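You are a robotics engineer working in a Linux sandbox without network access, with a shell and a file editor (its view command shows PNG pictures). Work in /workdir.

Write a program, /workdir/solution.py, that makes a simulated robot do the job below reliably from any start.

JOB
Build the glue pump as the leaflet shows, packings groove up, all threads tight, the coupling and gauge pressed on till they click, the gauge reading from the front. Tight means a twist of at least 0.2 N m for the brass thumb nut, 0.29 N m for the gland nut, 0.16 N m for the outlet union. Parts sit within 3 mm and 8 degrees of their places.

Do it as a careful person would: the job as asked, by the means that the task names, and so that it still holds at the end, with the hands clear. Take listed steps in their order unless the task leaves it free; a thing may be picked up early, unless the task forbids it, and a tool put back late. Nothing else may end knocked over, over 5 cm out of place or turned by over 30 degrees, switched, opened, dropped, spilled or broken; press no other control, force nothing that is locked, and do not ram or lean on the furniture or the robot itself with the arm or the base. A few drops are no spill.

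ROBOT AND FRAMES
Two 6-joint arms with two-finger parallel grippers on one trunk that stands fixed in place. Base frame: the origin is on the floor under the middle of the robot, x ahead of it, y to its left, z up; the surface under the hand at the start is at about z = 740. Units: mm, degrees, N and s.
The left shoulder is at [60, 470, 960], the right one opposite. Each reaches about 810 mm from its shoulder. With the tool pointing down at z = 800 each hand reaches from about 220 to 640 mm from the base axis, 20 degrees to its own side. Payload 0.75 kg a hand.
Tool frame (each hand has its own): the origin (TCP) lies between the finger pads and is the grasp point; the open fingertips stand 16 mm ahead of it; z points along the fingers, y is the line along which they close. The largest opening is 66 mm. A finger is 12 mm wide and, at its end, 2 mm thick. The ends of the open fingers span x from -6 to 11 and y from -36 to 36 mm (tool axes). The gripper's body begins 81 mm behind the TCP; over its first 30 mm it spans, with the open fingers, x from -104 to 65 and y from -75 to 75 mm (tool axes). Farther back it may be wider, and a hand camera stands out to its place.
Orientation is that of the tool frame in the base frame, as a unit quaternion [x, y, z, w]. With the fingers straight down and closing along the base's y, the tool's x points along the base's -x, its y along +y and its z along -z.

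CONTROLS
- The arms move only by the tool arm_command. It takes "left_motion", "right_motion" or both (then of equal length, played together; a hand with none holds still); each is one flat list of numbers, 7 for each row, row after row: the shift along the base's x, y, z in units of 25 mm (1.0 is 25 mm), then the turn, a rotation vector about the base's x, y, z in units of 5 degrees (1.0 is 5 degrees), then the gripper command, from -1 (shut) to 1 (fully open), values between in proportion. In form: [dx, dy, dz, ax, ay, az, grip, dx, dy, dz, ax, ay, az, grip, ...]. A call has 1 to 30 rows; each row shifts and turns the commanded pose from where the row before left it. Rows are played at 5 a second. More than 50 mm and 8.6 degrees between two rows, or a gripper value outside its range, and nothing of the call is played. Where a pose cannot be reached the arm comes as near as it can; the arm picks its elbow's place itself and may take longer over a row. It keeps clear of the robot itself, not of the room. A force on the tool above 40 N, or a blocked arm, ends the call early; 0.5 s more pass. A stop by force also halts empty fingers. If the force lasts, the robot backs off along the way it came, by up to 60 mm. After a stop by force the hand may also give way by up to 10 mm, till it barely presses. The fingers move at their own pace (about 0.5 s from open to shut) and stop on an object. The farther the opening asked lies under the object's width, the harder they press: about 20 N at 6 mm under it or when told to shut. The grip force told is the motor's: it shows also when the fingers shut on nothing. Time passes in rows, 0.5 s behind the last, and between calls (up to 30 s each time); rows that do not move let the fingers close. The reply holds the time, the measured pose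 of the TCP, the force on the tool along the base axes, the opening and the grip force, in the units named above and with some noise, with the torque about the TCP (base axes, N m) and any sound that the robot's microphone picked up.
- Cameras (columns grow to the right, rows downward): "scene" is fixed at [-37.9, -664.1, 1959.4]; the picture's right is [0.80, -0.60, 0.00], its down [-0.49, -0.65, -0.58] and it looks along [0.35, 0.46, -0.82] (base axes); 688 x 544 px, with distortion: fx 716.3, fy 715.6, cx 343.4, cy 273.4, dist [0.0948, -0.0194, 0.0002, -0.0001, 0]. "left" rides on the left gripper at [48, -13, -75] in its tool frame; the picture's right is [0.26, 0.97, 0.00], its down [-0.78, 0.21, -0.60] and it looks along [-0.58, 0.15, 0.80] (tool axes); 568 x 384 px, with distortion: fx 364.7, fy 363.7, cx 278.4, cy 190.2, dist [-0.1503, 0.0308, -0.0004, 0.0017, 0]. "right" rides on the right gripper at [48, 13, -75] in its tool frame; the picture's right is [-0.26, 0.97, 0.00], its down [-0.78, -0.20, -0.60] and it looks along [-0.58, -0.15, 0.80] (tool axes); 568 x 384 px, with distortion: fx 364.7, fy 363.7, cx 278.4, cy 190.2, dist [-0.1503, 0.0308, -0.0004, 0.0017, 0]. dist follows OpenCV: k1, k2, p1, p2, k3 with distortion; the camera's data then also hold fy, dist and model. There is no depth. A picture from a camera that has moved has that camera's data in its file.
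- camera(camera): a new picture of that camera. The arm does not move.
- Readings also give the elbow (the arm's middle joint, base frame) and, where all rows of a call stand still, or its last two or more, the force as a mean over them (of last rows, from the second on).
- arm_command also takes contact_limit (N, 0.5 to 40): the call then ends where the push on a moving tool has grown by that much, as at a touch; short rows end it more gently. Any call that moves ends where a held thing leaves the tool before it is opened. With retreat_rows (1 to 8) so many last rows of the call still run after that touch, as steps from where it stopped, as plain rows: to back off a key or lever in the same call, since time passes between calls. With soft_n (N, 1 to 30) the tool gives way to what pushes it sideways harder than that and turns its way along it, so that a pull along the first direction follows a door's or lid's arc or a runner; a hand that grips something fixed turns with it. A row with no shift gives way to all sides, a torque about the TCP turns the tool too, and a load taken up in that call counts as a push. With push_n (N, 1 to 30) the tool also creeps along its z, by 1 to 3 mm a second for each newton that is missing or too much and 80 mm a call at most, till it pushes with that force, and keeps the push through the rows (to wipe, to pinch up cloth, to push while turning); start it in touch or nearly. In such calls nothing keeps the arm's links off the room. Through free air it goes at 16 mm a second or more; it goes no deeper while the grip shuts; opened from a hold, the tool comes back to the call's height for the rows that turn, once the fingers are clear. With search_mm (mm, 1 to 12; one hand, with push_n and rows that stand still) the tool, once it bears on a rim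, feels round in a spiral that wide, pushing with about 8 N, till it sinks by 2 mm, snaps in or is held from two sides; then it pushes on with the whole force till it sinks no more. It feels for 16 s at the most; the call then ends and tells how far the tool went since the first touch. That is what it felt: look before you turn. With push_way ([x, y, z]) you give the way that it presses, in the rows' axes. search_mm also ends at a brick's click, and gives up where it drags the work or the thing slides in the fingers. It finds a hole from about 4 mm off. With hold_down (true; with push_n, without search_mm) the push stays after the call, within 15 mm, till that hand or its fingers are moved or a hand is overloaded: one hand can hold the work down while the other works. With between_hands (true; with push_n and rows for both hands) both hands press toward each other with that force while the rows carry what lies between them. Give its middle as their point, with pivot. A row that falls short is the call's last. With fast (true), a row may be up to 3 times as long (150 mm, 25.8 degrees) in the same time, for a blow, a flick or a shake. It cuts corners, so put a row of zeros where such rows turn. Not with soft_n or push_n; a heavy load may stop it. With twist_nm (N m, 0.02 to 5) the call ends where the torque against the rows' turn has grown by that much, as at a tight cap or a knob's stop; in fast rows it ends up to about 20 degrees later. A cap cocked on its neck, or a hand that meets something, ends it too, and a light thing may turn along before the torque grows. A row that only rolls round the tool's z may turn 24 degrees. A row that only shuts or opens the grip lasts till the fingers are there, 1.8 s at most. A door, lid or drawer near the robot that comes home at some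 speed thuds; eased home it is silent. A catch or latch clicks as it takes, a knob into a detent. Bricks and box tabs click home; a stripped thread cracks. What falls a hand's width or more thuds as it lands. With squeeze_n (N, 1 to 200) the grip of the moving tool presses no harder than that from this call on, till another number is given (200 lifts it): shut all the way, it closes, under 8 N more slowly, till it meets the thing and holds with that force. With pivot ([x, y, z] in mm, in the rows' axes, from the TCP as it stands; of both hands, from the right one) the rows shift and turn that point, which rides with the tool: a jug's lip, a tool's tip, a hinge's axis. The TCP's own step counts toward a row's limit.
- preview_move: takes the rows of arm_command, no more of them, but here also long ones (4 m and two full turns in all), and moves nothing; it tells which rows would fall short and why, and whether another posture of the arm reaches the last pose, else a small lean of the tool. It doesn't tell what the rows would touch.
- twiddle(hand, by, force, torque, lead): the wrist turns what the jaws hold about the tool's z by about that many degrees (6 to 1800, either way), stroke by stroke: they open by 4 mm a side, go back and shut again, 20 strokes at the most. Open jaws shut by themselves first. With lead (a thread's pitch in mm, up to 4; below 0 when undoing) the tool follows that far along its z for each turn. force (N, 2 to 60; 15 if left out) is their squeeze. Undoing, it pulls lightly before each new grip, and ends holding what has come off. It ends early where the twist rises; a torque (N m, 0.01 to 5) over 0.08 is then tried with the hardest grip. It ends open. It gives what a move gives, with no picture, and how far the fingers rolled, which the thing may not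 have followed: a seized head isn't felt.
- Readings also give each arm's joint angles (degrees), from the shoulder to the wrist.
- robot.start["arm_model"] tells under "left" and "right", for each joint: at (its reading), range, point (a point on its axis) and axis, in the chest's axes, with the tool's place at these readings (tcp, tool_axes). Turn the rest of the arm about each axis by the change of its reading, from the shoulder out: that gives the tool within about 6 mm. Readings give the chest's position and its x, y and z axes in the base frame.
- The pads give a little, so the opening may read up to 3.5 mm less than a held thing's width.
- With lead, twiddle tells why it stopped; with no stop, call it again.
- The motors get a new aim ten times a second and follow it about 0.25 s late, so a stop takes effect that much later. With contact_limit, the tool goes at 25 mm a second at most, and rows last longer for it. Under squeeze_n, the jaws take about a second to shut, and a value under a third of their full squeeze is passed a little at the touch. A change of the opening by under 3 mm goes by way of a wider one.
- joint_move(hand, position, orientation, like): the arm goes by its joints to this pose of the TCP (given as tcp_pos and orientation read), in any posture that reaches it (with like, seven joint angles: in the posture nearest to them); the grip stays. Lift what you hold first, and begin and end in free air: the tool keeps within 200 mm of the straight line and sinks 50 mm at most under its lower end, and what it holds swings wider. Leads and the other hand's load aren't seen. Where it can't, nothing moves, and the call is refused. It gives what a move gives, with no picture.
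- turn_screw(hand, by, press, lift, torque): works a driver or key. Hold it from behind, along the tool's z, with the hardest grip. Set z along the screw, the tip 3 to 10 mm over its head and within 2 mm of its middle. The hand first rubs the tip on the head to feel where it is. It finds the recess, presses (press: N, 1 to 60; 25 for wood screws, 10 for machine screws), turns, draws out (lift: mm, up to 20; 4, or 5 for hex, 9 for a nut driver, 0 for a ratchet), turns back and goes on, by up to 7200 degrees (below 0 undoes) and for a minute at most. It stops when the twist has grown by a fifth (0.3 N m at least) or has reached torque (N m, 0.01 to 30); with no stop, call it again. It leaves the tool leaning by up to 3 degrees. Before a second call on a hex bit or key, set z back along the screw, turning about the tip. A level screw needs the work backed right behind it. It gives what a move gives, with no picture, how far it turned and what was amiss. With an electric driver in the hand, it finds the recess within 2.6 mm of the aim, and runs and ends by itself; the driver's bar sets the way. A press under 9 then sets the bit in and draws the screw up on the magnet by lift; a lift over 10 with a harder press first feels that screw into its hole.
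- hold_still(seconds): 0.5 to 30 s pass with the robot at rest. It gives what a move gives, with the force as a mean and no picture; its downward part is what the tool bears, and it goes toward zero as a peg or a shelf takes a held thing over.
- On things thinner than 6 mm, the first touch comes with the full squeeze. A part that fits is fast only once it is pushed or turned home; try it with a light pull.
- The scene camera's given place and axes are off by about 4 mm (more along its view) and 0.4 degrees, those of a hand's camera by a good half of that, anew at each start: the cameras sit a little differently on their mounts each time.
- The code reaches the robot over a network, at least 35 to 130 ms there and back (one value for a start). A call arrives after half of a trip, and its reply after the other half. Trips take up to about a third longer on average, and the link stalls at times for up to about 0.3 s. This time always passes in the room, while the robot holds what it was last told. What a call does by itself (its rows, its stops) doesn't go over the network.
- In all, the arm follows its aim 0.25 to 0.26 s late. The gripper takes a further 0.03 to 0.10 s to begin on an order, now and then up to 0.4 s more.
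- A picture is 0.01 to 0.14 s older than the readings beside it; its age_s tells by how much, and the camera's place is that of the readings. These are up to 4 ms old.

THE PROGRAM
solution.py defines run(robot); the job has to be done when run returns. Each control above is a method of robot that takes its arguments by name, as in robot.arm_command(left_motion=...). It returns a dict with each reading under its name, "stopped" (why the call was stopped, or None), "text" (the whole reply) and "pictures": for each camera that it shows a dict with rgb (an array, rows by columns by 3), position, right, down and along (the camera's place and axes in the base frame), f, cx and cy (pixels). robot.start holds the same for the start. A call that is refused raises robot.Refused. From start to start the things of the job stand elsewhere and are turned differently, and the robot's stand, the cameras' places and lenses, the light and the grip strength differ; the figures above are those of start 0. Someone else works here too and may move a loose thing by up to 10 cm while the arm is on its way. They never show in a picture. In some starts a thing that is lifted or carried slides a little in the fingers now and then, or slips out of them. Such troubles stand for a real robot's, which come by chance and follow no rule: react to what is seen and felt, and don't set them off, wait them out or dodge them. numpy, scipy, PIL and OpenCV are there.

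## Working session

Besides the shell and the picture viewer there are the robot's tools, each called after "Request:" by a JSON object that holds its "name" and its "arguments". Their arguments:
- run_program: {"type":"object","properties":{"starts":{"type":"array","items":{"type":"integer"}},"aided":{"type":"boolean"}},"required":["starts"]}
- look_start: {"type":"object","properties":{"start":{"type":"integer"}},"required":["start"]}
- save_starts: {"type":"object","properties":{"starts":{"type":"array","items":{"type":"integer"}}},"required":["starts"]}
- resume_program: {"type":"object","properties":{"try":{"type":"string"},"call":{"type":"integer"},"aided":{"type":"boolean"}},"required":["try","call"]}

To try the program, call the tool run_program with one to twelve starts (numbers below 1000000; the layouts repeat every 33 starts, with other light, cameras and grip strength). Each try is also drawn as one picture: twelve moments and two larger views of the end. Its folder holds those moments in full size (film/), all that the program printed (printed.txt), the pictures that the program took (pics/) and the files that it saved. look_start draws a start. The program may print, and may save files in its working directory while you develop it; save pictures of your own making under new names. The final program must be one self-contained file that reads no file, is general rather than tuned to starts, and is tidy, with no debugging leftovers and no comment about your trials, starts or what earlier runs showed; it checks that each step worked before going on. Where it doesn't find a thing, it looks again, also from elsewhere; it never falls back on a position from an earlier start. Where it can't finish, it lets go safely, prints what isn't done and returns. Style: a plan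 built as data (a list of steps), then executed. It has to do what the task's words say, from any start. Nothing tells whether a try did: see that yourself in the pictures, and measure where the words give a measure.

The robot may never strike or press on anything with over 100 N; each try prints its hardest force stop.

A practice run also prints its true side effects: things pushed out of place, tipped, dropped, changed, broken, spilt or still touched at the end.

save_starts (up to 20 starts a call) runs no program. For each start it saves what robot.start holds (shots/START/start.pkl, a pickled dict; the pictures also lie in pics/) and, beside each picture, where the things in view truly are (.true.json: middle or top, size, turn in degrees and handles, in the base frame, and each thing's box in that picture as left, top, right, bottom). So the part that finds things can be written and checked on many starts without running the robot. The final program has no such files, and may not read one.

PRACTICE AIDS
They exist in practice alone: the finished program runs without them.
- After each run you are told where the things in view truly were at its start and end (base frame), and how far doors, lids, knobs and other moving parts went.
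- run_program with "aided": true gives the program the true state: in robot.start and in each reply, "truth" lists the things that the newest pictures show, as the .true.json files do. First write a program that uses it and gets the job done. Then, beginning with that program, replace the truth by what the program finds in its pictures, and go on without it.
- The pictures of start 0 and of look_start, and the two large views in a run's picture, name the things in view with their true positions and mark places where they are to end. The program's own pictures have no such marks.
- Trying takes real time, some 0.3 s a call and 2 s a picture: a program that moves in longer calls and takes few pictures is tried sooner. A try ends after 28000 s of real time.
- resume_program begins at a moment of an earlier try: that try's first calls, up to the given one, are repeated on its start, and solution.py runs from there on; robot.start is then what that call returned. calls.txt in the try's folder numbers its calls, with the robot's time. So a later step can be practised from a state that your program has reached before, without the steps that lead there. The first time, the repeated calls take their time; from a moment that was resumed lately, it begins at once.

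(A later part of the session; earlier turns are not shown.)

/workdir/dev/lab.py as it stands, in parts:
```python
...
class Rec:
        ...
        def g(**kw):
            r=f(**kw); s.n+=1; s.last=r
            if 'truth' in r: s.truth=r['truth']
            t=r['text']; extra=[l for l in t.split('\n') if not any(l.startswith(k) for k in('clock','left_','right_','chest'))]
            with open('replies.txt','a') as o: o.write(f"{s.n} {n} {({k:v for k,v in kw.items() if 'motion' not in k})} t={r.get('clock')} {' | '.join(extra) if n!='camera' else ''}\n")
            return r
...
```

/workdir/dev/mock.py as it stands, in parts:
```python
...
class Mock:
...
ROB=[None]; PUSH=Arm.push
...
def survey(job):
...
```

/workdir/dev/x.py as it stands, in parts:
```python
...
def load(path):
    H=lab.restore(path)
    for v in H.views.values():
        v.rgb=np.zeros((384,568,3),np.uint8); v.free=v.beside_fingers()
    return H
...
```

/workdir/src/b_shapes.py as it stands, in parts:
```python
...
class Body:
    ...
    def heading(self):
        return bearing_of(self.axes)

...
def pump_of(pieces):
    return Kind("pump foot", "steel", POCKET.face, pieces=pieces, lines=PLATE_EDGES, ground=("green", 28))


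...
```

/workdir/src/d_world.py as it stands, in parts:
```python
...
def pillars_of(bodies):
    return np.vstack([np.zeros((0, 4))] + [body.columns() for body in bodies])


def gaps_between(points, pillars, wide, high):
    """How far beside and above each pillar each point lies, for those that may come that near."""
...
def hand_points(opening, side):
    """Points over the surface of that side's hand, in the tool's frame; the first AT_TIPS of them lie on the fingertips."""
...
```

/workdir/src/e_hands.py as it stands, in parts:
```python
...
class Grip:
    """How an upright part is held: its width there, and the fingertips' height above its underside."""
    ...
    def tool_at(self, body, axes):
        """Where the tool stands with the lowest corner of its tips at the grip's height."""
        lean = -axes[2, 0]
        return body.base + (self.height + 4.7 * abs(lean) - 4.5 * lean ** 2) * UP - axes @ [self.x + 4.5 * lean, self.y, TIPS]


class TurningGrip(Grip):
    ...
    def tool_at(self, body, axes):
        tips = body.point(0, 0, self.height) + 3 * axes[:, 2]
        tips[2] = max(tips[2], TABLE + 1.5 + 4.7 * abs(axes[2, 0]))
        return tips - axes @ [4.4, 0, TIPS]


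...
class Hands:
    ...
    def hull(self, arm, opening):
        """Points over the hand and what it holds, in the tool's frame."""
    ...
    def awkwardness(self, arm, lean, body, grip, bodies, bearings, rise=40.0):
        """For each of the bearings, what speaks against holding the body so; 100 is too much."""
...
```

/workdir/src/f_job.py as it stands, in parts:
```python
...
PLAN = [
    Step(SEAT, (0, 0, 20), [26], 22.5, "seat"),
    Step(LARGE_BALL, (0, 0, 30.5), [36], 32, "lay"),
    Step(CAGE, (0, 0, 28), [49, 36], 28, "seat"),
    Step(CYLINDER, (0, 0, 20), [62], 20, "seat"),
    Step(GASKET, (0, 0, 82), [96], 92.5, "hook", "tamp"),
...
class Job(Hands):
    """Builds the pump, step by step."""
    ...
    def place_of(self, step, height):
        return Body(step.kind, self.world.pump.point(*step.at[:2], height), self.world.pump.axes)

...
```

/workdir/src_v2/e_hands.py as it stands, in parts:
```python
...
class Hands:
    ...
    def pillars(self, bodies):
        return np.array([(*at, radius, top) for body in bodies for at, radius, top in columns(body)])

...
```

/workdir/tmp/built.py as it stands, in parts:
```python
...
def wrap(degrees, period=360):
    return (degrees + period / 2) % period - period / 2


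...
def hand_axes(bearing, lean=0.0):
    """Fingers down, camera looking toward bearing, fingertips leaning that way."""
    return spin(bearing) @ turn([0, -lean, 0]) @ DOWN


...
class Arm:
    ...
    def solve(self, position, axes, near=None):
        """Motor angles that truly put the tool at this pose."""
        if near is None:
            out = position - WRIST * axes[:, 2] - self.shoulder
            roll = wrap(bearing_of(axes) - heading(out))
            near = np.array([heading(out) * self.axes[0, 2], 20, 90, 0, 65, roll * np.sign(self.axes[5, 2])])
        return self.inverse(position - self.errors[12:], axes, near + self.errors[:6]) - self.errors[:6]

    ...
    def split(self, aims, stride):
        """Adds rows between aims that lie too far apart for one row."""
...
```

Request:
{"name": "resume_program", "arguments": {"try": "039_start58", "call": 155, "aided": true}}

```text
start 58: the program ran to its end; ended at 400 s after 50 calls; force stops 0; side effects: none; picture: runs/040_start58/film.png
truly, at the start (base frame, mm): pump foot middle [454.0, 168.0, 800.0], turned 68.0 degrees; ceramic valve seat middle [523.0, 511.0, 748.0], turned -47.0 degrees; large steel ball middle [280.0, 157.0, 749.0], turned 164.0 degrees; brass ball cage middle [562.0, 575.0, 757.0], turned -156.0 degrees; pump cylinder middle [283.0, 252.0, 778.0], turned 96.0 degrees; orange gasket middle [344.0, 559.0, 744.0], turned -29.0 degrees; pump piston middle [466.0, 710.0, 790.0], turned 131.0 degrees; top casting middle [513.0, 393.0, 761.0], turned 14.0 degrees; support ring middle [323.0, -111.0, 744.0], turned 155.0 degrees; blue packing middle [277.0, 27.0, 744.0], turned 84.0 degrees; white packing middle [261.0, -40.0, 744.0], turned -69.0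 degrees; blue packing middle [389.0, -111.0, 744.0], turned -118.0 degrees; small steel ball middle [404.0, 484.0, 747.0], turned -86.0 degrees; brass thumb nut middle [456.0, -105.0, 747.0], turned -75.0 degrees; brass thumb nut middle [331.0, -55.0, 747.0], turned 12.0 degrees; brass thumb nut middle [352.0, -235.0, 747.0], turned -23.0 degrees
truly, at the end (base frame, mm): pump foot middle [454.0, 168.0, 800.0], turned 68.0 degrees; brass ball cage middle [466.0, 162.0, 785.0], turned 149.0 degrees; pump cylinder middle [466.0, 162.0, 798.0], turned 119.0 degrees; orange gasket middle [344.0, 559.0, 744.0], turned -29.0 degrees; pump piston middle [466.0, 710.0, 790.0], turned 131.0 degrees; top casting middle [513.0, 393.0, 761.0], turned 14.0 degrees; support ring middle [323.0, -111.0, 744.0], turned 155.0 degrees; blue packing middle [277.0, 27.0, 744.0], turned 84.0 degrees; white packing middle [261.0, -40.0, 744.0], turned -69.0 degrees; blue packing middle [389.0, -111.0, 744.0], turned -118.0 degrees; small steel ball middle [404.0, 484.0, 747.0], turned -86.0 degrees; brass thumb nut middle [456.0, -105.0, 747.0], turned -75.0 degrees; brass thumb nut middle [331.0, -55.0, 747.0], turned 12.0 degrees; brass thumb nut middle [352.0, -235.0, 747.0], turned -23.0 degrees; gland nut middle [464.0, -22.0, 751.0], turned -97.0 degrees; red rod coupling middle [251.0, -116.0, 753.0], turned -51.0 degrees
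```

Request:
{"name": "resume_program", "arguments": {"try": "039_start82", "call": 164, "aided": true}}

```text
start 82: the program ran to its end; ended at 516 s after 79 calls; force stops 0; side effects: none; picture: runs/041_start82/film.png
truly, at the start (base frame, mm): pump foot middle [488.0, -41.0, 800.0], turned 88.0 degrees; ceramic valve seat middle [351.0, 490.0, 748.0], turned 32.0 degrees; large steel ball middle [297.0, 246.0, 749.0], turned -77.0 degrees; brass ball cage middle [384.0, 401.0, 757.0], turned -16.0 degrees; pump cylinder middle [553.0, 190.0, 778.0], turned -71.0 degrees; orange gasket middle [323.0, 151.0, 744.0], turned -15.0 degrees; pump piston middle [667.0, 370.0, 790.0], turned 87.0 degrees; top casting middle [556.0, 301.0, 761.0], turned -6.0 degrees; support ring middle [290.0, -139.0, 744.0], turned 52.0 degrees; blue packing middle [382.0, -164.0, 744.0], turned -77.0 degrees; white packing middle [518.0, -340.0, 744.0], turned 76.0 degrees; small steel ball middle [392.0, 65.0, 747.0], turned 152.0 degrees; brass thumb nut middle [532.0, -240.0, 747.0], turned 141.0 degrees; brass thumb nut middle [320.0, -82.0, 747.0], turned 136.0 degrees; brass thumb nut middle [455.0, 118.0, 747.0], turned 161.0 degrees; gland nut middle [299.0, 58.0, 751.0], turned 14.0 degrees
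truly, at the end (base frame, mm): pump foot middle [488.0, -41.0, 800.0], turned 88.0 degrees; ceramic valve seat middle [500.0, -43.0, 768.0], turned 28.0 degrees; large steel ball middle [500.0, -43.0, 780.0], turned 10.0 degrees; brass ball cage middle [500.0, -43.0, 785.0], turned -103.0 degrees; pump cylinder middle [553.0, 190.0, 778.0], turned -71.0 degrees; orange gasket middle [323.0, 151.0, 744.0], turned -15.0 degrees; pump piston middle [667.0, 370.0, 790.0], turned 87.0 degrees; top casting middle [556.0, 301.0, 761.0], turned -6.0 degrees; support ring middle [290.0, -139.0, 744.0], turned 52.0 degrees; blue packing middle [382.0, -164.0, 744.0], turned -77.0 degrees; white packing middle [518.0, -340.0, 744.0], turned 76.0 degrees; blue packing middle [445.0, -308.0, 744.0], turned -117.0 degrees; small steel ball middle [392.0, 65.0, 747.0], turned 152.0 degrees; brass thumb nut middle [532.0, -240.0, 747.0], turned 141.0 degrees; brass thumb nut middle [320.0, -82.0, 747.0], turned 136.0 degrees; brass thumb nut middle [455.0, 118.0, 747.0], turned 161.0 degrees
```

```bash
cd /workdir; cat dev/mock.py; ls tmp/m | head -30; cat tmp/sv.py; python3 - <<'E'
import json,glob,numpy as np
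for s in range(33):
    for f in glob.glob(f'/workdir/shots/{s}/pics/*scene.true.json'):
        d=json.load(open(f)); d=d if isinstance(d,list) else d.get('things',d)
        for t in d:
            if t['name']=='pump foot':
                c=np.array(t['centre'][:2]); y=np.radians(t['yaw']); R=np.array([[np.cos(y),-np.sin(y)],[np.sin(y),np.cos(y)]]); b=c+R@[0,-12.5]
                P=[(0,0),(0,58),(-50,-29),(50,-29),(97,10),(-97,10)]
                print(s,b.round(),t['yaw'],[ '/'.join(str(int(np.linalg.norm(b+R@p-[60,sy]))) for sy in(470,-470)) for p in P])
E
```

```text
"""offline dry run of the planner: no contacts, no vision"""
import sys,pickle,json,glob,time,os,builtins; sys.path[:0]=['/workdir/dev','/workdir/src']
import lab; from f_job import *
import f_job,c_sight,e_hands,a_arm
KIND={n:lab.KINDS[k] for n,k in lab.NAMES.items()}
def things(s):
    T={}
    for f in glob.glob(f'/workdir/shots/{s}/pics/*.true.json'):
        d=json.load(open(f))
        for t in (d if isinstance(d,list) else d['things']): T[t['name'],round(t['centre'][0]/4),round(t['centre'][1]/4)]=t
    return list(T.values())
class Mock:
    class Refused(Exception): pass
    def __init__(s,n):
        s.start=pickle.load(open(f'/workdir/shots/{n}/start.pkl','rb')); s.start.setdefault('text',''); s.k={h:Arm(s,h,[]) for h in('left','right')}
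        s.q={h:a.joints.copy() for h,a in s.k.items()}; s.c={h:a.forward(a.joints)[:2] for h,a in s.k.items()}; s.a=dict(s.q); s.op={h:66. for h in s.k}; s.t=0; s.n=0; s.job=None; s.worst={}
    def reply(s,text=''):
        r=dict(stopped=None,text=text,clock=round(s.t))
        for h,a in s.k.items():
            p,R,_=a.forward(s.q[h]); r.update({h+'_tcp_pos':p,h+'_orientation':Rotation.from_matrix(R).as_quat(),h+'_joint angles':np.insert(s.q[h],2,0).tolist(),h+'_opening':s.op[h],h+'_contact_force':np.zeros(3),h+'_wrist_torque':np.zeros(3),h+'_finger_force':0})
        return r
    def move(s,h):
        a=s.k[h]; s.a[h]=a.inverse(*s.c[h],s.a[h]); sh=a.shares(s.q[h]); c=s.a[h]-sh[0]*a.SAG; s.q[h]=np.clip(s.q[h],c-sh[1]*a.FRICTION,c+sh[1]*a.FRICTION)
        s.bad('limit',-np.minimum(s.a[h]-a.limits[:,0],a.limits[:,1]-s.a[h]).min()); s.bad('body',into_body(a,s.q[h]).min(0).max()-3)
        if s.job and s.job.world.parts:
            p,R,_=a.forward(s.q[h]); P=p+hand_points(s.op[h],a.side)@R.T; W=s.job.world; x,y,r,top=pillars_of(s.job.bodies()).T[:,:,None]
            far=(np.hypot(x-p[0],y-p[1])>35)[:,0]
            s.bad('hit',-np.maximum(np.hypot(P[:,0]-x,P[:,1]-y)-r,P[:,2]-top)[far].min()+2)
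            s.bad('wall',P[:,1].max()-W.wall+5); s.bad('leaflet',-(W.distances(W.from_leaflet,P)+np.minimum((P[:,2]-TABLE)/5,40))[P[:,2]<1010].min(initial=99)); s.bad('table',TABLE-P[:,2].min())
    def bad(s,k,v):
        if v>0: s.worst[k]=max(s.worst.get(k,0),round(v))
    def arm_command(s,left_motion=None,right_motion=None,fast=False,**kw):
        h='left' if left_motion else 'right'; rows=np.reshape(left_motion or right_motion,(-1,7)); s.n+=1; m=3 if fast else 1
        assert len(rows)<=30
        if (norm(rows[:,:3],axis=1)*25>50*m).any() or (norm(rows[:,3:6],axis=1)*5>8.6*m).any(): print('LONG',np.round(norm(rows[:,:3],axis=1)*25),np.round(norm(rows[:,3:6],axis=1)*5,1),[f.name for f in __import__('traceback').extract_stack()][-7:],np.round(s.q[h]),np.round(s.job.active.aim)); raise s.Refused('row too long')
        for r in rows:
            p,R=s.c[h]; s.c[h]=(p+r[:3]*25,turn(r[3:6]*5)@R); s.op[h]=(r[6]+1)*33 or s.width; s.move(h); s.t+=.2
        s.t+=.6; r=s.reply()
        if 'twist_nm' in kw and s.job.turned>360*s.step.thread[0]-100: r['stopped']='the torque grew'
        return r
    def joint_move(s,hand,position,orientation,like):
        s.c[hand]=np.array(position),Rotation.from_quat(orientation).as_matrix(); s.move(hand); s.t+=1; return s.reply()
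    def hold_still(s,seconds): return s.reply()
    def camera(s,camera):
        a=s.k[camera]; p,R,_=a.forward(s.q[camera]); C=R@a.mount[1]; s.pics+=1
        return dict(pictures={camera:dict(s.start['pictures'][camera],position=p+R@a.mount[0],right=C[:,0],down=C[:,1],along=C[:,2])})
    pics=0; width=20; tamped=False
def fit(self,guess,others=(),*a,near=None,**kw):
    b=Body(guess.kind,guess.base,guess.axes); kw.update(dict(zip(['reach','doubt'],a))); b.evidence=50; b.support=.1 if guess.kind in SUNKEN and kw.get('doubt',[0])[0]==.7 else .7 if guess.kind is GASKET and guess.tilt()>15 and not ROB[0].tamped else .6-(1e-3*min(abs(wrap(guess.heading()-p.heading())) for p in ([q for q in ROB[0].job.world.parts if q.kind is CASTING] or [ROB[0].job.in_world(ROB[0].job.load.held,self.at,self.hand)])) if guess.kind is CASTING else 0); b.shown=self.edges(b,others,8,near)[3] if kw.get('doubt',[0])[0]!=.7 or guess.base[2]<TABLE+ROB[0].step.at[2]+1 else 0; return b
ROB=[None]; PUSH=Arm.push
View.fit=fit; View.has_colour=lambda *a:True; f_job.ATTEMPTS=2; View.plate_near=lambda s,p:p; World.find_heading=staticmethod(lambda *a:None)
View.needle=lambda self,g:np.arange(360)==int(NEEDLE+heading(g.axes[:,0]))%360
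Arm.twist=lambda s:1.; Grip.holds=lambda s,o:True; Arm.is_empty=lambda s:False
def survey(job):
    M=job.robot; W=job.world; T=things(M.layout); rng=np.random.default_rng(M.layout)
    for a in job.arms: a.regain_aim(); a.go(a.swing(*job.listed_pose(a,*PARK))); job.look(a)
    for t in T:
        k=KIND.get(t['name'])
        if k:
            ax=spin(t['yaw']); b=np.r_[t['centre'][:2],TABLE]-(ax@[0,13,0] if k is FOOT else 0)
            if sum(p.kind is k for p in W.parts)<LOOSE.get(k,1) and all(norm(p.base-b)>10 for p in W.parts): W.parts.append(Body(k,b,ax))
    for k,c in LOOSE.items():
        while sum(p.kind is k for p in W.parts)<c:
            b=np.r_[rng.uniform(230,540),rng.uniform(-400,550),TABLE]
            if all(norm(p.base-b)>p.kind.radius+k.radius+35 for p in W.parts): W.parts.append(Body(k,b,spin(rng.uniform(0,360))))
    W.pump=next(p for p in W.parts if p.kind is FOOT)
    W.marked=W.bare; W.surveyed=W.pump.base.copy(),W.pump.axes
    W.wall=max(max(p.base[1] for p in W.parts)+70,600); F=W.pump.base; leaf=(W.GRID[...,0]>max(F[0]+170,575))&(abs(W.GRID[...,1]-F[1])<150)
    for p in W.parts: leaf&=norm(W.GRID-p.base,axis=2)>70
    W.from_leaflet=(ndimage.distance_transform_edt(~leaf)-ndimage.distance_transform_edt(leaf))*5; W.from_clutter=W.from_leaflet*0+99
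Job.survey=survey
def dry(n,verbose):
    M=ROB[0]=Mock(n); M.layout=n; job=M.job=Job(M); out=[]; st={'turned':0}
    def note(tag,view=None,*b,**kw):
        if tag=='plan': out.append(f"{kw['arm'][0]}{kw['lean']}:{kw['cost']:.0f}{'R' if kw['relay'] is not None else ''}")
        if tag=='strokes': out.append(f"S{kw['arm'][0]}{kw['lean']}/{kw['first']-kw['last']}:{kw['cost']:.0f}"); st['turned']=0
        if tag=='tamp': M.tamped=True
        if tag=='stroke': st['turned']=kw['turned']
        if tag in('draw','dragged','tamp'): out.append(tag+' '+' '.join(f'{k}={lab.fmt(v)}' for k,v in kw.items()))
        if tag=='TROUBLE': out.append('!'+str(kw['why']))
        if tag in('aim','pick') and b[0].shown<(.15 if tag=='aim' else .6): out.append(f'{tag}{b[0].shown:.2f}')
    builtins.note=note; Arm.push=lambda s,*a:s.heard.append('snap') if job.placed else PUSH(s,*a)
    job.survey(); t0=time.time(); line=[]; M.worst={}; M.step=PLAN[0]; M.width=13; line.append(' '.join(out)+str(M.worst))
    for step in PLAN:
        M.worst={}; M.step=step; out.clear(); M.tamped=False; M.width=GRIPS[step.kind].width
        try: job.carry_out(step)
        except Impasse as t: out.append('FAIL '+str(t)); job.load=job.placed=None; job.world.pump.kind=pump_of([*job.world.pump.kind.pieces,(step.kind,step.at)])
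        line.append(step.kind.name.split()[-1][:4]+' '+' '.join(out)+(str(M.worst).replace("'",'').replace(' ','') if M.worst else ''))
    print(n,f't={M.t:.0f} calls={M.n} pics={M.pics} cpu={time.time()-t0:.0f} |',' | '.join(line),flush=True)
if __name__=='__main__':
    builtins.print_=print; f_job.print=lambda *a:None
    for n in sys.argv[1:]: dry(int(n),1)
a.txt
b.txt
f1.py
follow.txt
m10.txt
m16.txt
from g1 import *
import json,os
KIND={n:lab.KINDS[k] for n,k in lab.NAMES.items()}
def things(s):
    T={}
    for f in glob.glob(f'/workdir/shots/{s%33}/pics/*.true.json'):
        d=json.load(open(f))
        for t in (d if isinstance(d,list) else d['things']): T[t['name'],round(t['centre'][0]/4),round(t['centre'][1]/4)]=t
    return list(T.values())
def surveys(pat='03[368]*'):
    for d in sorted(glob.glob('/workdir/runs/'+pat)):
        if not os.path.exists(d+'/cp_1.pkl'): continue
        job=lab.restore(d+'/cp_1.pkl'); arms={a.name:a for a in job.arms}; views=[]
        for f in sorted(glob.glob(d+'/pics/0[0-4]?_*.png')):
            n,h=os.path.basename(f)[:-4].split('_')
            if 0<int(n)<=45 and len(views)<20:
                p=json.load(open(f[:-4]+'.json')); p={k:np.array(v) if isinstance(v,list) else v for k,v in p.items()}; p['rgb']=cv2.imread(f)[:,:,::-1].copy()
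                a=arms[h]; a.opening=66.; hand=camera_axes(p)@a.mount[1].T; a.joints=a.solve(p['position']-hand@a.mount[0],hand); views.append(View(a,p))
        yield d.split('/')[-1],int(d.split('start')[1]),job,views
0 [433.   0.] 23.0 ['599/600', '543/630', '616/542', '642/632', '623/691', '571/522']
1 [433.  97.] -94.0 ['527/678', '572/708', '472/709', '541/620', '602/601', '477/768']
2 [421. 140.] -126.0 ['488/709', '546/705', '456/761', '468/662', '518/611', '497/804']
3 [432.  55.] -73.0 ['557/643', '583/690', '499/653', '592/590', '650/598', '475/714']
4 [422. 169.] -91.0 ['470/734', '516/763', '416/766', '482/676', '543/656', '425/825']
5 [552.  11.] -87.0 ['672/687', '713/732', '616/701', '690/633', '751/636', '613/762']
6 [456.  79.] 158.0 ['556/676', '581/620', '593/717', '499/694', '473/650', '650/696']
7 [402.  87.] -95.0 ['513/653', '556/681', '458/686', '529/595', '590/573', '460/745']
8 [468. 188.] 154.0 ['496/774', '508/717', '542/809', '442/800', '402/760', '593/780']
9 [429. 138.] 176.0 ['495/711', '533/660', '520/760', '438/716', '430/663', '580/752']
10 [504. -42.] -1.0 ['677/616', '635/658', '668/560', '733/633', '739/694', '609/559']
11 [472.  87.] -75.0 ['562/692', '595/738', '504/703', '591/639', '651/645', '489/763']
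12 [407. 135.] -91.0 ['481/697', '525/727', '426/728', '497/639', '558/619', '430/788']
13 [408. 116.] -102.0 ['496/681', '545/701', '445/720', '503/624', '563/593', '459/776']
14 [540.  -0.] -85.0 ['671/671', '710/717', '614/683', '692/617', '753/622', '608/743']
15 [433.  51.] -99.0 ['560/640', '606/668', '507/673', '572/582', '633/560', '513/732']
16 [500. -41.] 88.0 ['674/614', '637/575', '731/601', '660/670', '599/681', '743/540']
17 [460. 129.] -90.0 ['525/720', '570/753', '471/747', '538/662', '599/647', '476/807']
18 [434.  96.] 90.0 ['529/678', '489/648', '585/655', '517/736', '457/756', '595/593']
19 [385. 100.] -91.0 ['491/656', '532/685', '435/687', '512/598', '573/578', '433/746']
20 [439.  83.] -158.0 ['542/670', '596/640', '537/727', '497/646', '522/585', '594/748']
21 [440. 132.] -178.0 ['507/712', '549/664', '527/764', '451/710', '450/653', '588/763']
22 [423. 110.] -97.0 ['511/683', '558/710', '458/718', '522/626', '582/602', '467/776']
23 [360.  22.] -86.0 ['538/576', '569/611', '481/602', '569/518', '629/506', '463/662']
24 [500. 100.] -87.0 ['574/720', '617/759', '519/741', '589/663', '650/656', '521/802']
25 [466. 163.] 68.0 ['508/752', '452/743', '551/709', '526/806', '482/846', '532/654']
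26 [462. 107.] -74.0 ['541/702', '574/748', '484/714', '571/649', '631/654', '468/774']
27 [361. 111.] -91.0 ['468/654', '507/682', '411/687', '489/596', '550/574', '407/746']
28 [456.  15.] -86.0 ['602/625', '639/666', '545/644', '627/569', '688/566', '535/705']
29 [418.  64.] 20.0 ['541/643', '487/679', '552/585', '587/668', '575/729', '504/574']
30 [452.  63.] 18.0 ['564/661', '513/697', '572/604', '613/687', '605/747', '520/592']
31 [470.  14.] -90.0 ['612/633', '653/672', '556/655', '633/577', '694/570', '552/716']
32 [432. 151.] -100.0 ['489/723', '540/746', '440/761', '493/666', '553/638', '457/818']
```

```bash
cd /workdir; cat > tmp/k5.py <<'E'
import sys; sys.path[:0]=['/workdir/dev']
import mock; from mock import *
builtins.note=lambda *a,**k:None
def terms(job,arm,lean,body,grip,bodies,bearing,rise):
    points=hand_points(round(grip.open),arm.side); pillars=pillars_of(bodies); pillars=pillars[norm(pillars[:,:2]-body.base[:2],axis=1)>4]
    axes=hand_axes(bearing,lean); position=grip.tool_at(body,axes); wrist=position-WRIST*axes[:,2]-arm.shoulder; st=max(norm(wrist),norm(wrist+rise*UP))
    try: j=arm.solve(position,axes)
    except Trouble: return f'{st:.0f}/--'
    aside,over=gaps_between(arm.hull(j,points),pillars,30,30); gap=np.maximum(aside,1.5*over).min(initial=99)
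    return f'{st:.0f}/g{gap:.0f}/w{j[4]:.0f}/r{j[3]:.0f}'
n=int(sys.argv[1]); k=int(sys.argv[2]); M=ROB[0]=Mock(n); M.layout=n; job=M.job=Job(M); job.survey()
a=job.arms[0]; print(a.limits.T, a.shoulder, norm(a.points[2]-a.points[1]),norm(a.points[4]-a.points[2]))
pump=job.world.pump; done=[int(x) for x in sys.argv[3].split(',') if x] if len(sys.argv)>3 else range(k)
pump.kind=pump_of([*FOOT.pieces,*[(PLAN[i].kind,PLAN[i].at) for i in done]]); step=PLAN[k]; body=job.place_of(step,step.at[2]); g=GRIPS[step.kind]; g=Grip(g.width,g.height,10)
for arm in job.arms:
  out=heading(body.base-arm.shoulder); print(arm.name,out,norm((body.base-arm.shoulder)[:2]))
  if norm((body.base-arm.shoulder)[:2])>735: continue
  for lean in 22,29,36,43,50,57,64,72:
    print(lean,' '.join(f'{terms(job,arm,lean,body,g,[pump],out+b,15):>19}' for b in range(-40,41,10)))
E
timeout 100 python3 tmp/k5.py 5 7; timeout 100 python3 tmp/k5.py 5 0;  timeout 100 python3 tmp/k5.py 10 17
```

```text
[[-175.0 -104.0    2.0 -175.0 -105.0 -175.0]
 [ 175.0   70.0  178.0  175.0  126.0  175.0]] [ 60.0 470.0 959.9] 305.85064982765687 299.98061604043687
left -39.69428419247784 713.4041964974227
22              666/--              658/--              652/--              648/--              647/--              648/--              652/--              658/--              666/--
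29              648/--              637/--              629/--              624/--              622/--              624/--              629/--              637/--              648/--
36              631/--              617/--      607/g1/w61/r16      600/g-2/w53/r9     598/g-6/w51/r-0      600/g2/w53/r-9    607/g-4/w61/r-16              617/--              631/--
43              615/--      599/g6/w53/r31      586/g1/w43/r25     578/g-2/w36/r14     575/g-3/w34/r-0     578/g1/w36/r-14    586/g-4/w43/r-25     599/g5/w53/r-31              615/--
50      602/g9/w58/r44      582/g6/w43/r44      567/g1/w32/r39     558/g-5/w23/r25     555/g-5/w20/r-0    558/g-3/w23/r-25    567/g-5/w32/r-39    582/g-1/w43/r-44     602/g3/w58/r-44
57      590/g9/w51/r57      568/g6/w38/r60      551/g1/w25/r61     541/g-7/w14/r53     537/g-10/w7/r-0   541/g-10/w14/r-53   551/g-10/w25/r-61    568/g-7/w38/r-60     590/g3/w51/r-57
64     580/g10/w49/r70      556/g6/w36/r78     538/g-0/w24/r88    527/g-6/w13/r106     523/g-16/w-5/r0  527/g-10/w13/r-106   538/g-15/w24/r-88    556/g-7/w36/r-78     580/g3/w49/r-70
72     574/g10/w50/r84      548/g7/w39/r97     528/g1/w29/r114    516/g-8/w21/r141    511/g-15/w-18/r0  516/g-10/w21/r-141  528/g-15/w29/r-114    548/g-7/w39/r-97     574/g3/w50/r-84
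right 41.423534688085745 732.0745655179439
22              685/--              677/--              671/--              667/--              666/--              667/--              671/--              677/--              685/--
29              667/--              656/--              647/--              642/--              640/--              642/--              647/--              656/--              667/--
36              649/--              636/--              625/--              619/--              616/--              619/--              625/--              636/--              649/--
43              634/--              617/--    605/g-0/w52/r-21    597/g-1/w43/r-12      594/g-2/w40/r0     597/g-4/w43/r12     605/g-1/w52/r21              617/--              634/--
50              620/--    601/g-1/w49/r-38    586/g-2/w36/r-34    577/g-2/w28/r-21      574/g-5/w25/r0     577/g-5/w28/r21     586/g-3/w36/r34      601/g4/w49/r38              620/--
57              608/--    586/g-3/w40/r-54   570/g-10/w28/r-53   559/g-10/w17/r-41     556/g-10/w11/r0     559/g-9/w17/r41     570/g-2/w28/r53      586/g3/w40/r54              608/--
64     599/g4/w52/r-64    575/g-3/w37/r-72   557/g-13/w24/r-79   545/g-13/w12/r-89    541/g-15/w-1/r-0    545/g-10/w12/r89     557/g-3/w24/r79      575/g4/w37/r72      599/g9/w52/r64
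72     592/g4/w50/r-79    566/g-3/w38/r-91  547/g-13/w27/r-108  534/g-13/w19/r-135   530/g-16/w-15/r-0   534/g-10/w19/r135    547/g-3/w27/r108      566/g4/w38/r91     592/g10/w50/r79
[[-175.0 -104.0    2.0 -175.0 -105.0 -175.0]
 [ 175.0   70.0  178.0  175.0  126.0  175.0]] [ 60.0 470.0 959.9] 305.85064982765687 299.98061604043687
left -43.04981856425527 671.9272097061682
22              616/--              608/--      602/g-2/w64/r9      598/g-1/w60/r5     597/g-2/w59/r-0     598/g-2/w60/r-5     602/g-3/w64/r-9              608/--              616/--
29     599/g-6/w63/r23     588/g-1/w54/r20     579/g-3/w47/r15      574/g-3/w43/r8     572/g-3/w42/r-0     574/g-4/w43/r-8    579/g-3/w47/r-15    588/g-4/w54/r-20    599/g-5/w63/r-23
36     584/g-5/w52/r33     570/g-3/w43/r31     559/g-3/w35/r25     552/g-3/w30/r14     550/g-3/w28/r-0    552/g-4/w30/r-14    559/g-2/w35/r-25    570/g-5/w43/r-31    584/g-3/w52/r-33
43     571/g-6/w46/r45     554/g-3/w36/r45     541/g-3/w26/r41     533/g-3/w18/r28     530/g-3/w15/r-0    533/g-5/w18/r-28    541/g-2/w26/r-41    554/g-3/w36/r-45    571/g-5/w46/r-45
50     560/g-5/w43/r59     540/g-3/w32/r64     525/g-3/w21/r68     516/g-3/w11/r68      513/g-2/w3/r-0    516/g-5/w11/r-69    525/g-1/w21/r-68    540/g-4/w32/r-64    560/g-3/w44/r-59
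57     552/g-6/w44/r73      530/g0/w33/r84     513/g-2/w22/r99    503/g-1/w14/r124      499/g-1/w-9/r0   503/g-4/w14/r-124    513/g-0/w22/r-99    530/g-6/w33/r-84    552/g-4/w44/r-73
64     547/g-6/w46/r86    523/g-6/w36/r100    505/g-6/w29/r120     493/g3/w23/r146      489/g4/w-21/r0   493/g-4/w23/r-146   505/g-0/w29/r-120   523/g-4/w36/r-100    547/g-3/w46/r-86
72    545/g-25/w51/r98   519/g-24/w43/r113    500/g-9/w38/r133     487/g2/w34/r155      483/g4/w-33/r0   487/g-5/w34/r-155    500/g0/w38/r-133   519/g-6/w43/r-113    545/g-0/w51/r-98
right 44.42854555495817 687.5806020918126
22              632/--              624/--              617/--              613/--              612/--              613/--              617/--              624/--              632/--
29              615/--    604/g-4/w62/r-18    595/g-1/w53/r-14     590/g-5/w49/r-7      588/g-3/w47/r0      590/g-2/w49/r8     595/g-2/w53/r14     604/g-3/w62/r18              615/--
36    599/g-2/w58/r-31    585/g-5/w47/r-28    575/g-2/w39/r-22    568/g-3/w34/r-13      566/g-2/w32/r0     568/g-2/w34/r13     575/g-3/w39/r22     585/g-3/w47/r28     599/g-2/w58/r31
43    586/g-2/w50/r-42    569/g-5/w38/r-42    556/g-2/w29/r-37    548/g-6/w21/r-24      546/g-3/w18/r0     548/g-3/w21/r24     556/g-3/w29/r37     569/g-3/w38/r42     586/g-2/w50/r42
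50    575/g-1/w46/r-56    556/g-5/w34/r-59    541/g-1/w22/r-61    532/g-4/w12/r-55       528/g-3/w6/r0     532/g-2/w12/r55     541/g-2/w22/r61     556/g-2/w34/r59     575/g-3/w46/r56
57    567/g-1/w45/r-69    545/g-6/w33/r-79    529/g-2/w22/r-91   518/g-5/w12/r-113     514/g-0/w-6/r-0    518/g-1/w12/r114     529/g-2/w22/r91     545/g-1/w33/r79     567/g-2/w45/r70
64     562/g2/w46/r-82    538/g-4/w36/r-96   520/g-3/w27/r-115   508/g-6/w20/r-142     504/g0/w-18/r-0     508/g3/w20/r142    520/g-1/w27/r115     538/g-6/w36/r96     562/g-6/w46/r82
72     560/g4/w50/r-95   534/g-4/w42/r-110   515/g-4/w36/r-130   502/g-4/w32/r-154     498/g0/w-30/r-0     502/g6/w32/r154    515/g-1/w36/r130   534/g-19/w42/r110    560/g-24/w50/r95
[[-175.0 -104.0    2.0 -175.0 -105.0 -175.0]
 [ 175.0   70.0  178.0  175.0  126.0  175.0]] [ 59.8 470.0 960.2] 305.8811206988753 299.951429401495
left -42.994048205937844 740.1075671391119
right 38.80394084966057 694.6444320608706
22              639/--              631/--              625/--              621/--              620/--              621/--              625/--              631/--              639/--
29              622/--              611/--   602/g-27/w58/r-13    597/g-14/w53/r-7     595/g-13/w51/r0     597/g-17/w53/r7    602/g-20/w58/r13              611/--              622/--
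36              606/--   592/g-26/w50/r-27   582/g-28/w42/r-21   575/g-18/w37/r-12     573/g-19/w35/r0    575/g-20/w37/r12    582/g-20/w42/r21    592/g-12/w50/r27              606/--
43   593/g-23/w53/r-40   576/g-27/w40/r-39   563/g-28/w31/r-34   555/g-21/w24/r-22     552/g-20/w21/r0    555/g-20/w24/r22    563/g-20/w31/r34    576/g-11/w40/r39    593/g-11/w53/r40
50   582/g-25/w47/r-53   562/g-27/w35/r-56   547/g-27/w24/r-56   538/g-24/w14/r-47      535/g-25/w8/r0    538/g-24/w14/r47    547/g-20/w24/r56    562/g-11/w35/r56    582/g-11/w47/r53
57   573/g-28/w45/r-67   551/g-28/w33/r-75   535/g-27/w22/r-86  524/g-26/w12/r-104    521/g-25/w-4/r-0   524/g-25/w12/r104    535/g-19/w22/r86    551/g-10/w33/r75    573/g-10/w45/r67
64   568/g-28/w46/r-80   544/g-28/w35/r-93  525/g-27/w26/r-111  514/g-26/w19/r-139   510/g-26/w-16/r-0   514/g-25/w19/r139   525/g-16/w26/r111     544/g-9/w35/r93    568/g-10/w46/r80
72   565/g-27/w50/r-93  539/g-28/w41/r-108  520/g-28/w34/r-128  507/g-26/w30/r-152   503/g-26/w-28/r-0   507/g-23/w30/r152   520/g-11/w34/r128    539/g-9/w41/r108    565/g-12/w50/r93
```

```bash
cd /workdir; cat > tmp/k6.py <<'E'
import sys; sys.path[:0]=['/workdir/dev']
import mock; from mock import *
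builtins.note=lambda *a,**k:None
n=int(sys.argv[1]); M=ROB[0]=Mock(n); M.layout=n; job=M.job=Job(M); job.survey(); pump=job.world.pump
for k in eval(sys.argv[2]):
  pump.kind=pump_of([*FOOT.pieces,*[(PLAN[i].kind,PLAN[i].at) for i in range(k)]]); step=PLAN[k]; body=job.place_of(step,step.release); g0=GRIPS[step.kind]
  for spare in 14,8,0:
    g=Grip(g0.width,g0.height,spare,x=g0.x,y=g0.y); res=[]; bs=np.arange(0,360,5)
    for arm in job.arms:
      for lean in 22,29,36,43,50,57:
        c=job.awkwardness(arm,lean,body,g,[pump],bs,step.entries[0]+30-step.release); i=c.argmin(); ax=hand_axes(bs[i],lean); p=g.tool_at(body,ax)
        if c[i]==1000: continue
        j=arm.solve(p,ax)
        res.append((c[i]+lean**2/40+max(lean-30,0)**2/3,f'{arm.name[0]}{lean}/{wrap(bs[i]-heading(body.base-arm.shoulder)):.0f}:c{c[i]:.0f},s{norm(p-WRIST*ax[:,2]-arm.shoulder):.0f},w{j[4]:.0f}'))
    print(step.kind.name,spare,[r[1] for r in sorted(res)[:5]])
E
timeout 250 python3 tmp/k6.py 5 "[0,1,2,3,4,6,7]" > tmp/o5.txt & timeout 250 python3 tmp/k6.py 14 "[0,1,2,3,4,6,7]"; wait; cat tmp/o5.txt; grep -h "plan\|TROUBLE\|IMPASSE" runs/037_start14/notes.txt runs/033_start5/notes.txt | cut -c1-150 | head -30
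```

```text
valve seat 14 ['l57/-31:c234,s530,w33', 'r57/41:c268,s552,w44', 'l22/-1:c780,s595,w59', 'l43/-26:c890,s547,w31', 'l29/4:c979,s572,w42']
valve seat 8 ['r57/-39:c161,s549,w43', 'r50/-39:c316,s558,w43', 'r43/-39:c435,s569,w46', 'l57/49:c236,s576,w55', 'l50/49:c392,s581,w55']
valve seat 0 ['r43/-39:c111,s569,w46', 'r50/-39:c96,s558,w43', 'l43/49:c194,s589,w58', 'l50/44:c159,s569,w49', 'r57/-39:c93,s549,w43']
large ball 14 ['r36/-39:c150,s582,w52', 'r43/-39:c127,s569,w46', 'r22/1:c230,s595,w59', 'l36/44:c238,s590,w58', 'r50/-39:c98,s557,w43']
large ball 8 ['r36/-39:c143,s582,w52', 'r43/-39:c92,s569,w46', 'r22/1:c230,s595,w59', 'r50/-39:c72,s557,w43', 'l36/44:c231,s590,w58']
large ball 0 ['r43/-34:c76,s560,w41', 'r36/-39:c143,s582,w52', 'l43/44:c132,s578,w52', 'r22/1:c230,s595,w59', 'r50/-34:c51,s547,w37']
ball cage 14 ['l29/-1:c128,s572,w44', 'r29/11:c134,s574,w45', 'r36/-19:c117,s558,w36', 'l36/29:c141,s568,w44', 'l50/29:c250,s537,w32']
ball cage 8 ['l29/-1:c128,s572,w44', 'r29/11:c134,s574,w45', 'r36/-19:c394,s558,w36', 'l36/29:c418,s568,w44', 'l57/-31:c181,s528,w33']
ball cage 0 ['r29/-14:c117,s575,w47', 'r36/-14:c95,s554,w34', 'l29/-1:c128,s572,w44', 'l36/24:c112,s563,w40', 'r43/-39:c117,s568,w47']
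cylinder 14 ['r36/1:c16,s551,w34', 'l36/-1:c16,s551,w34', 'r29/1:c54,s574,w48', 'l29/-1:c55,s575,w48', 'r43/16:c9,s536,w27']
cylinder 8 ['r36/1:c16,s551,w34', 'l36/-1:c16,s551,w34', 'r29/1:c54,s574,w48', 'l29/-1:c55,s575,w48', 'r43/16:c9,s536,w27']
cylinder 0 ['l36/-1:c16,s551,w34', 'r36/6:c17,s552,w35', 'r29/1:c55,s574,w48', 'l29/-1:c55,s575,w48', 'r43/16:c9,s536,w27']
gasket 14 ['r36/-9:c10,s550,w36', 'l36/-6:c10,s551,w35', 'r29/-14:c41,s573,w50', 'l29/-11:c42,s574,w50', 'l43/9:c7,s539,w27']
gasket 8 ['r36/-9:c10,s550,w36', 'l36/-6:c10,s551,w35', 'r29/-14:c41,s573,w50', 'l29/-11:c42,s574,w50', 'l43/9:c7,s539,w27']
gasket 0 ['r36/-4:c10,s551,w35', 'l36/-6:c10,s551,w35', 'r29/-14:c41,s573,w50', 'l29/-11:c42,s574,w50', 'l43/9:c7,s539,w27']
top casting 14 ['r36/1:c24,s554,w38', 'l36/-1:c24,s554,w38', 'r43/-9:c9,s534,w27', 'l43/9:c9,s534,w27', 'r50/21:c9,s525,w26']
top casting 8 ['r36/1:c24,s554,w38', 'l36/-1:c24,s554,w38', 'r43/-9:c9,s534,w27', 'l43/9:c9,s534,w27', 'r50/21:c9,s525,w26']
top casting 0 ['r36/1:c24,s554,w38', 'l36/-1:c24,s554,w38', 'r43/-9:c9,s534,w27', 'l43/9:c9,s534,w27', 'r50/21:c9,s525,w26']
thumb nut 14 ['l43/11:c91,s575,w37', 'r43/-1:c97,s578,w36', 'l50/-24:c66,s569,w36', 'r50/-26:c71,s579,w40', 'l57/-24:c46,s554,w30']
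thumb nut 8 ['l43/-14:c73,s577,w38', 'r43/19:c124,s587,w44', 'l50/-24:c47,s569,w36', 'r50/-26:c75,s579,w40', 'l57/-24:c29,s554,w30']
thumb nut 0 ['l43/-9:c48,s574,w36', 'r43/19:c89,s587,w44', 'l50/-19:c34,s563,w31', 'r50/24:c72,s575,w37', 'l57/-19:c25,s547,w24']
valve seat 14 ['r50/-19:c317,s540,w22', 'l29/23:c582,s581,w49', 'l50/-52:c448,s588,w59', 'l57/23:c339,s517,w25', 'l36/8:c666,s551,w30']
valve seat 8 ['l29/23:c582,s581,w49', 'r50/-39:c453,s574,w45', 'l50/48:c470,s578,w54', 'r57/36:c404,s557,w39', 'r29/-19:c723,s594,w53']
valve seat 0 ['l43/43:c172,s577,w50', 'r43/-39:c192,s585,w49', 'l50/43:c125,s567,w47', 'r50/-39:c147,s574,w45', 'l57/43:c146,s559,w47']
large ball 14 ['l36/43:c211,s589,w56', 'r43/-39:c211,s585,w50', 'l43/48:c221,s587,w57', 'l50/43:c141,s566,w48', 'r50/-39:c158,s574,w45']
large ball 8 ['l43/43:c143,s576,w50', 'l36/43:c211,s589,w56', 'r43/-39:c167,s585,w50', 'l50/43:c105,s566,w48', 'r50/-39:c124,s574,w45']
large ball 0 ['l43/43:c114,s576,w50', 'r43/-39:c145,s585,w50', 'l36/43:c211,s589,w56', 'l50/38:c80,s555,w42', 'r50/-34:c93,s563,w39']
ball cage 14 ['l29/-12:c130,s575,w46', 'l36/28:c125,s567,w43', 'r29/16:c197,s593,w53', 'r36/-24:c285,s579,w44', 'l43/28:c250,s550,w35']
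ball cage 8 ['l29/-12:c130,s575,w46', 'l36/23:c108,s562,w39', 'r36/-19:c131,s574,w40', 'r29/16:c197,s593,w53', 'r43/-19:c151,s555,w30']
ball cage 0 ['l29/-12:c130,s575,w46', 'r29/16:c197,s593,w53', 'l43/43:c168,s576,w51', 'r43/-39:c190,s585,w50', 'r50/-14:c133,s534,w18']
cylinder 14 ['l36/-2:c17,s552,w34', 'l29/-2:c57,s575,w49', 'r36/1:c43,s567,w38', 'l43/-12:c10,s534,w25', 'r43/1:c18,s546,w24']
cylinder 8 ['l36/-2:c17,s552,w34', 'l29/-2:c57,s575,w49', 'r36/1:c43,s567,w38', 'l43/-12:c10,s534,w25', 'r43/1:c18,s546,w24']
cylinder 0 ['l36/-2:c17,s552,w34', 'l29/-2:c57,s575,w49', 'r36/6:c45,s568,w39', 'l43/-12:c10,s534,w25', 'r43/6:c18,s547,w25']
gasket 14 ['l36/-7:c11,s551,w36', 'l29/-12:c43,s574,w50', 'r36/-9:c32,s567,w39', 'l43/8:c7,s538,w26', 'r29/-14:c91,s590,w55']
gasket 8 ['l36/-7:c11,s551,w36', 'l29/-12:c43,s574,w50', 'r36/-9:c32,s567,w39', 'l43/8:c7,s538,w26', 'r29/-14:c91,s590,w55']
gasket 0 ['l36/-7:c11,s551,w36', 'l29/-12:c43,s574,w50', 'r36/-9:c33,s567,w39', 'l43/8:c7,s538,w26', 'r29/-14:c91,s590,w55']
top casting 14 ['l36/-2:c25,s555,w38', 'r36/1:c51,s571,w42', 'l43/8:c9,s535,w26', 'r43/1:c17,s548,w28', 'l50/-22:c9,s528,w28']
top casting 8 ['l36/-2:c25,s555,w38', 'r36/1:c51,s571,w42', 'l43/8:c9,s535,w26', 'r43/1:c17,s548,w28', 'l50/-22:c9,s528,w28']
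top casting 0 ['l36/-2:c25,s555,w38', 'r36/1:c51,s571,w42', 'l43/8:c9,s535,w26', 'r43/1:c17,s548,w28', 'l50/-22:c9,s528,w28']
thumb nut 14 ['l43/10:c122,s577,w37', 'l50/30:c82,s581,w43', 'r50/-26:c135,s594,w45', 'l57/-30:c63,s568,w38', 'r57/-21:c131,s571,w30']
thumb nut 8 ['l43/-15:c90,s581,w40', 'l50/-25:c65,s574,w38', 'r50/-6:c113,s574,w27', 'l57/-25:c42,s559,w32', 'r57/29:c110,s583,w39']
thumb nut 0 ['l43/-15:c68,s581,w40', 'l50/-20:c49,s567,w33', 'r50/19:c115,s584,w36', 'l57/-20:c32,s551,w26', 'r57/24:c82,s575,w32']
87 plan  kind=valve seat arm=left lean=36 cost=133.40 relay=None
107 TROUBLE  why=it did not go on
113 TROUBLE  why=the left arm was stopped: stopped in row 4 (left hand): the force on the tool passed its limit at 40 N (the readings are from after t
134 TROUBLE  why=it did not go on
142 plan  kind=valve seat arm=left lean=36 cost=149.24 relay=None
158 TROUBLE  why=the left arm was stopped: stopped in row 4 (left hand): the force on the tool passed its limit at 42 N (the readings are from after t
164 TROUBLE  why=the left arm was stopped: stopped in row 3 (left hand): the force on the tool passed its limit at 40 N (the readings are from after t
170 TROUBLE  why=the left arm was stopped: stopped in row 3 (left hand): the force on the tool passed its limit at 40 N (the readings are from after t
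177 plan  kind=valve seat arm=left lean=36 cost=142.05 relay=None
190 TROUBLE  why=the left arm was stopped: stopped in row 5 (left hand): the force on the tool passed its limit at 47 N (the readings are from after t
196 TROUBLE  why=the left arm was stopped: stopped in row 3 (left hand): the force on the tool passed its limit at 40 N (the readings are from after t
202 TROUBLE  why=the left arm was stopped: stopped in row 3 (left hand): the force on the tool passed its limit at 40 N (the readings are from after t
```

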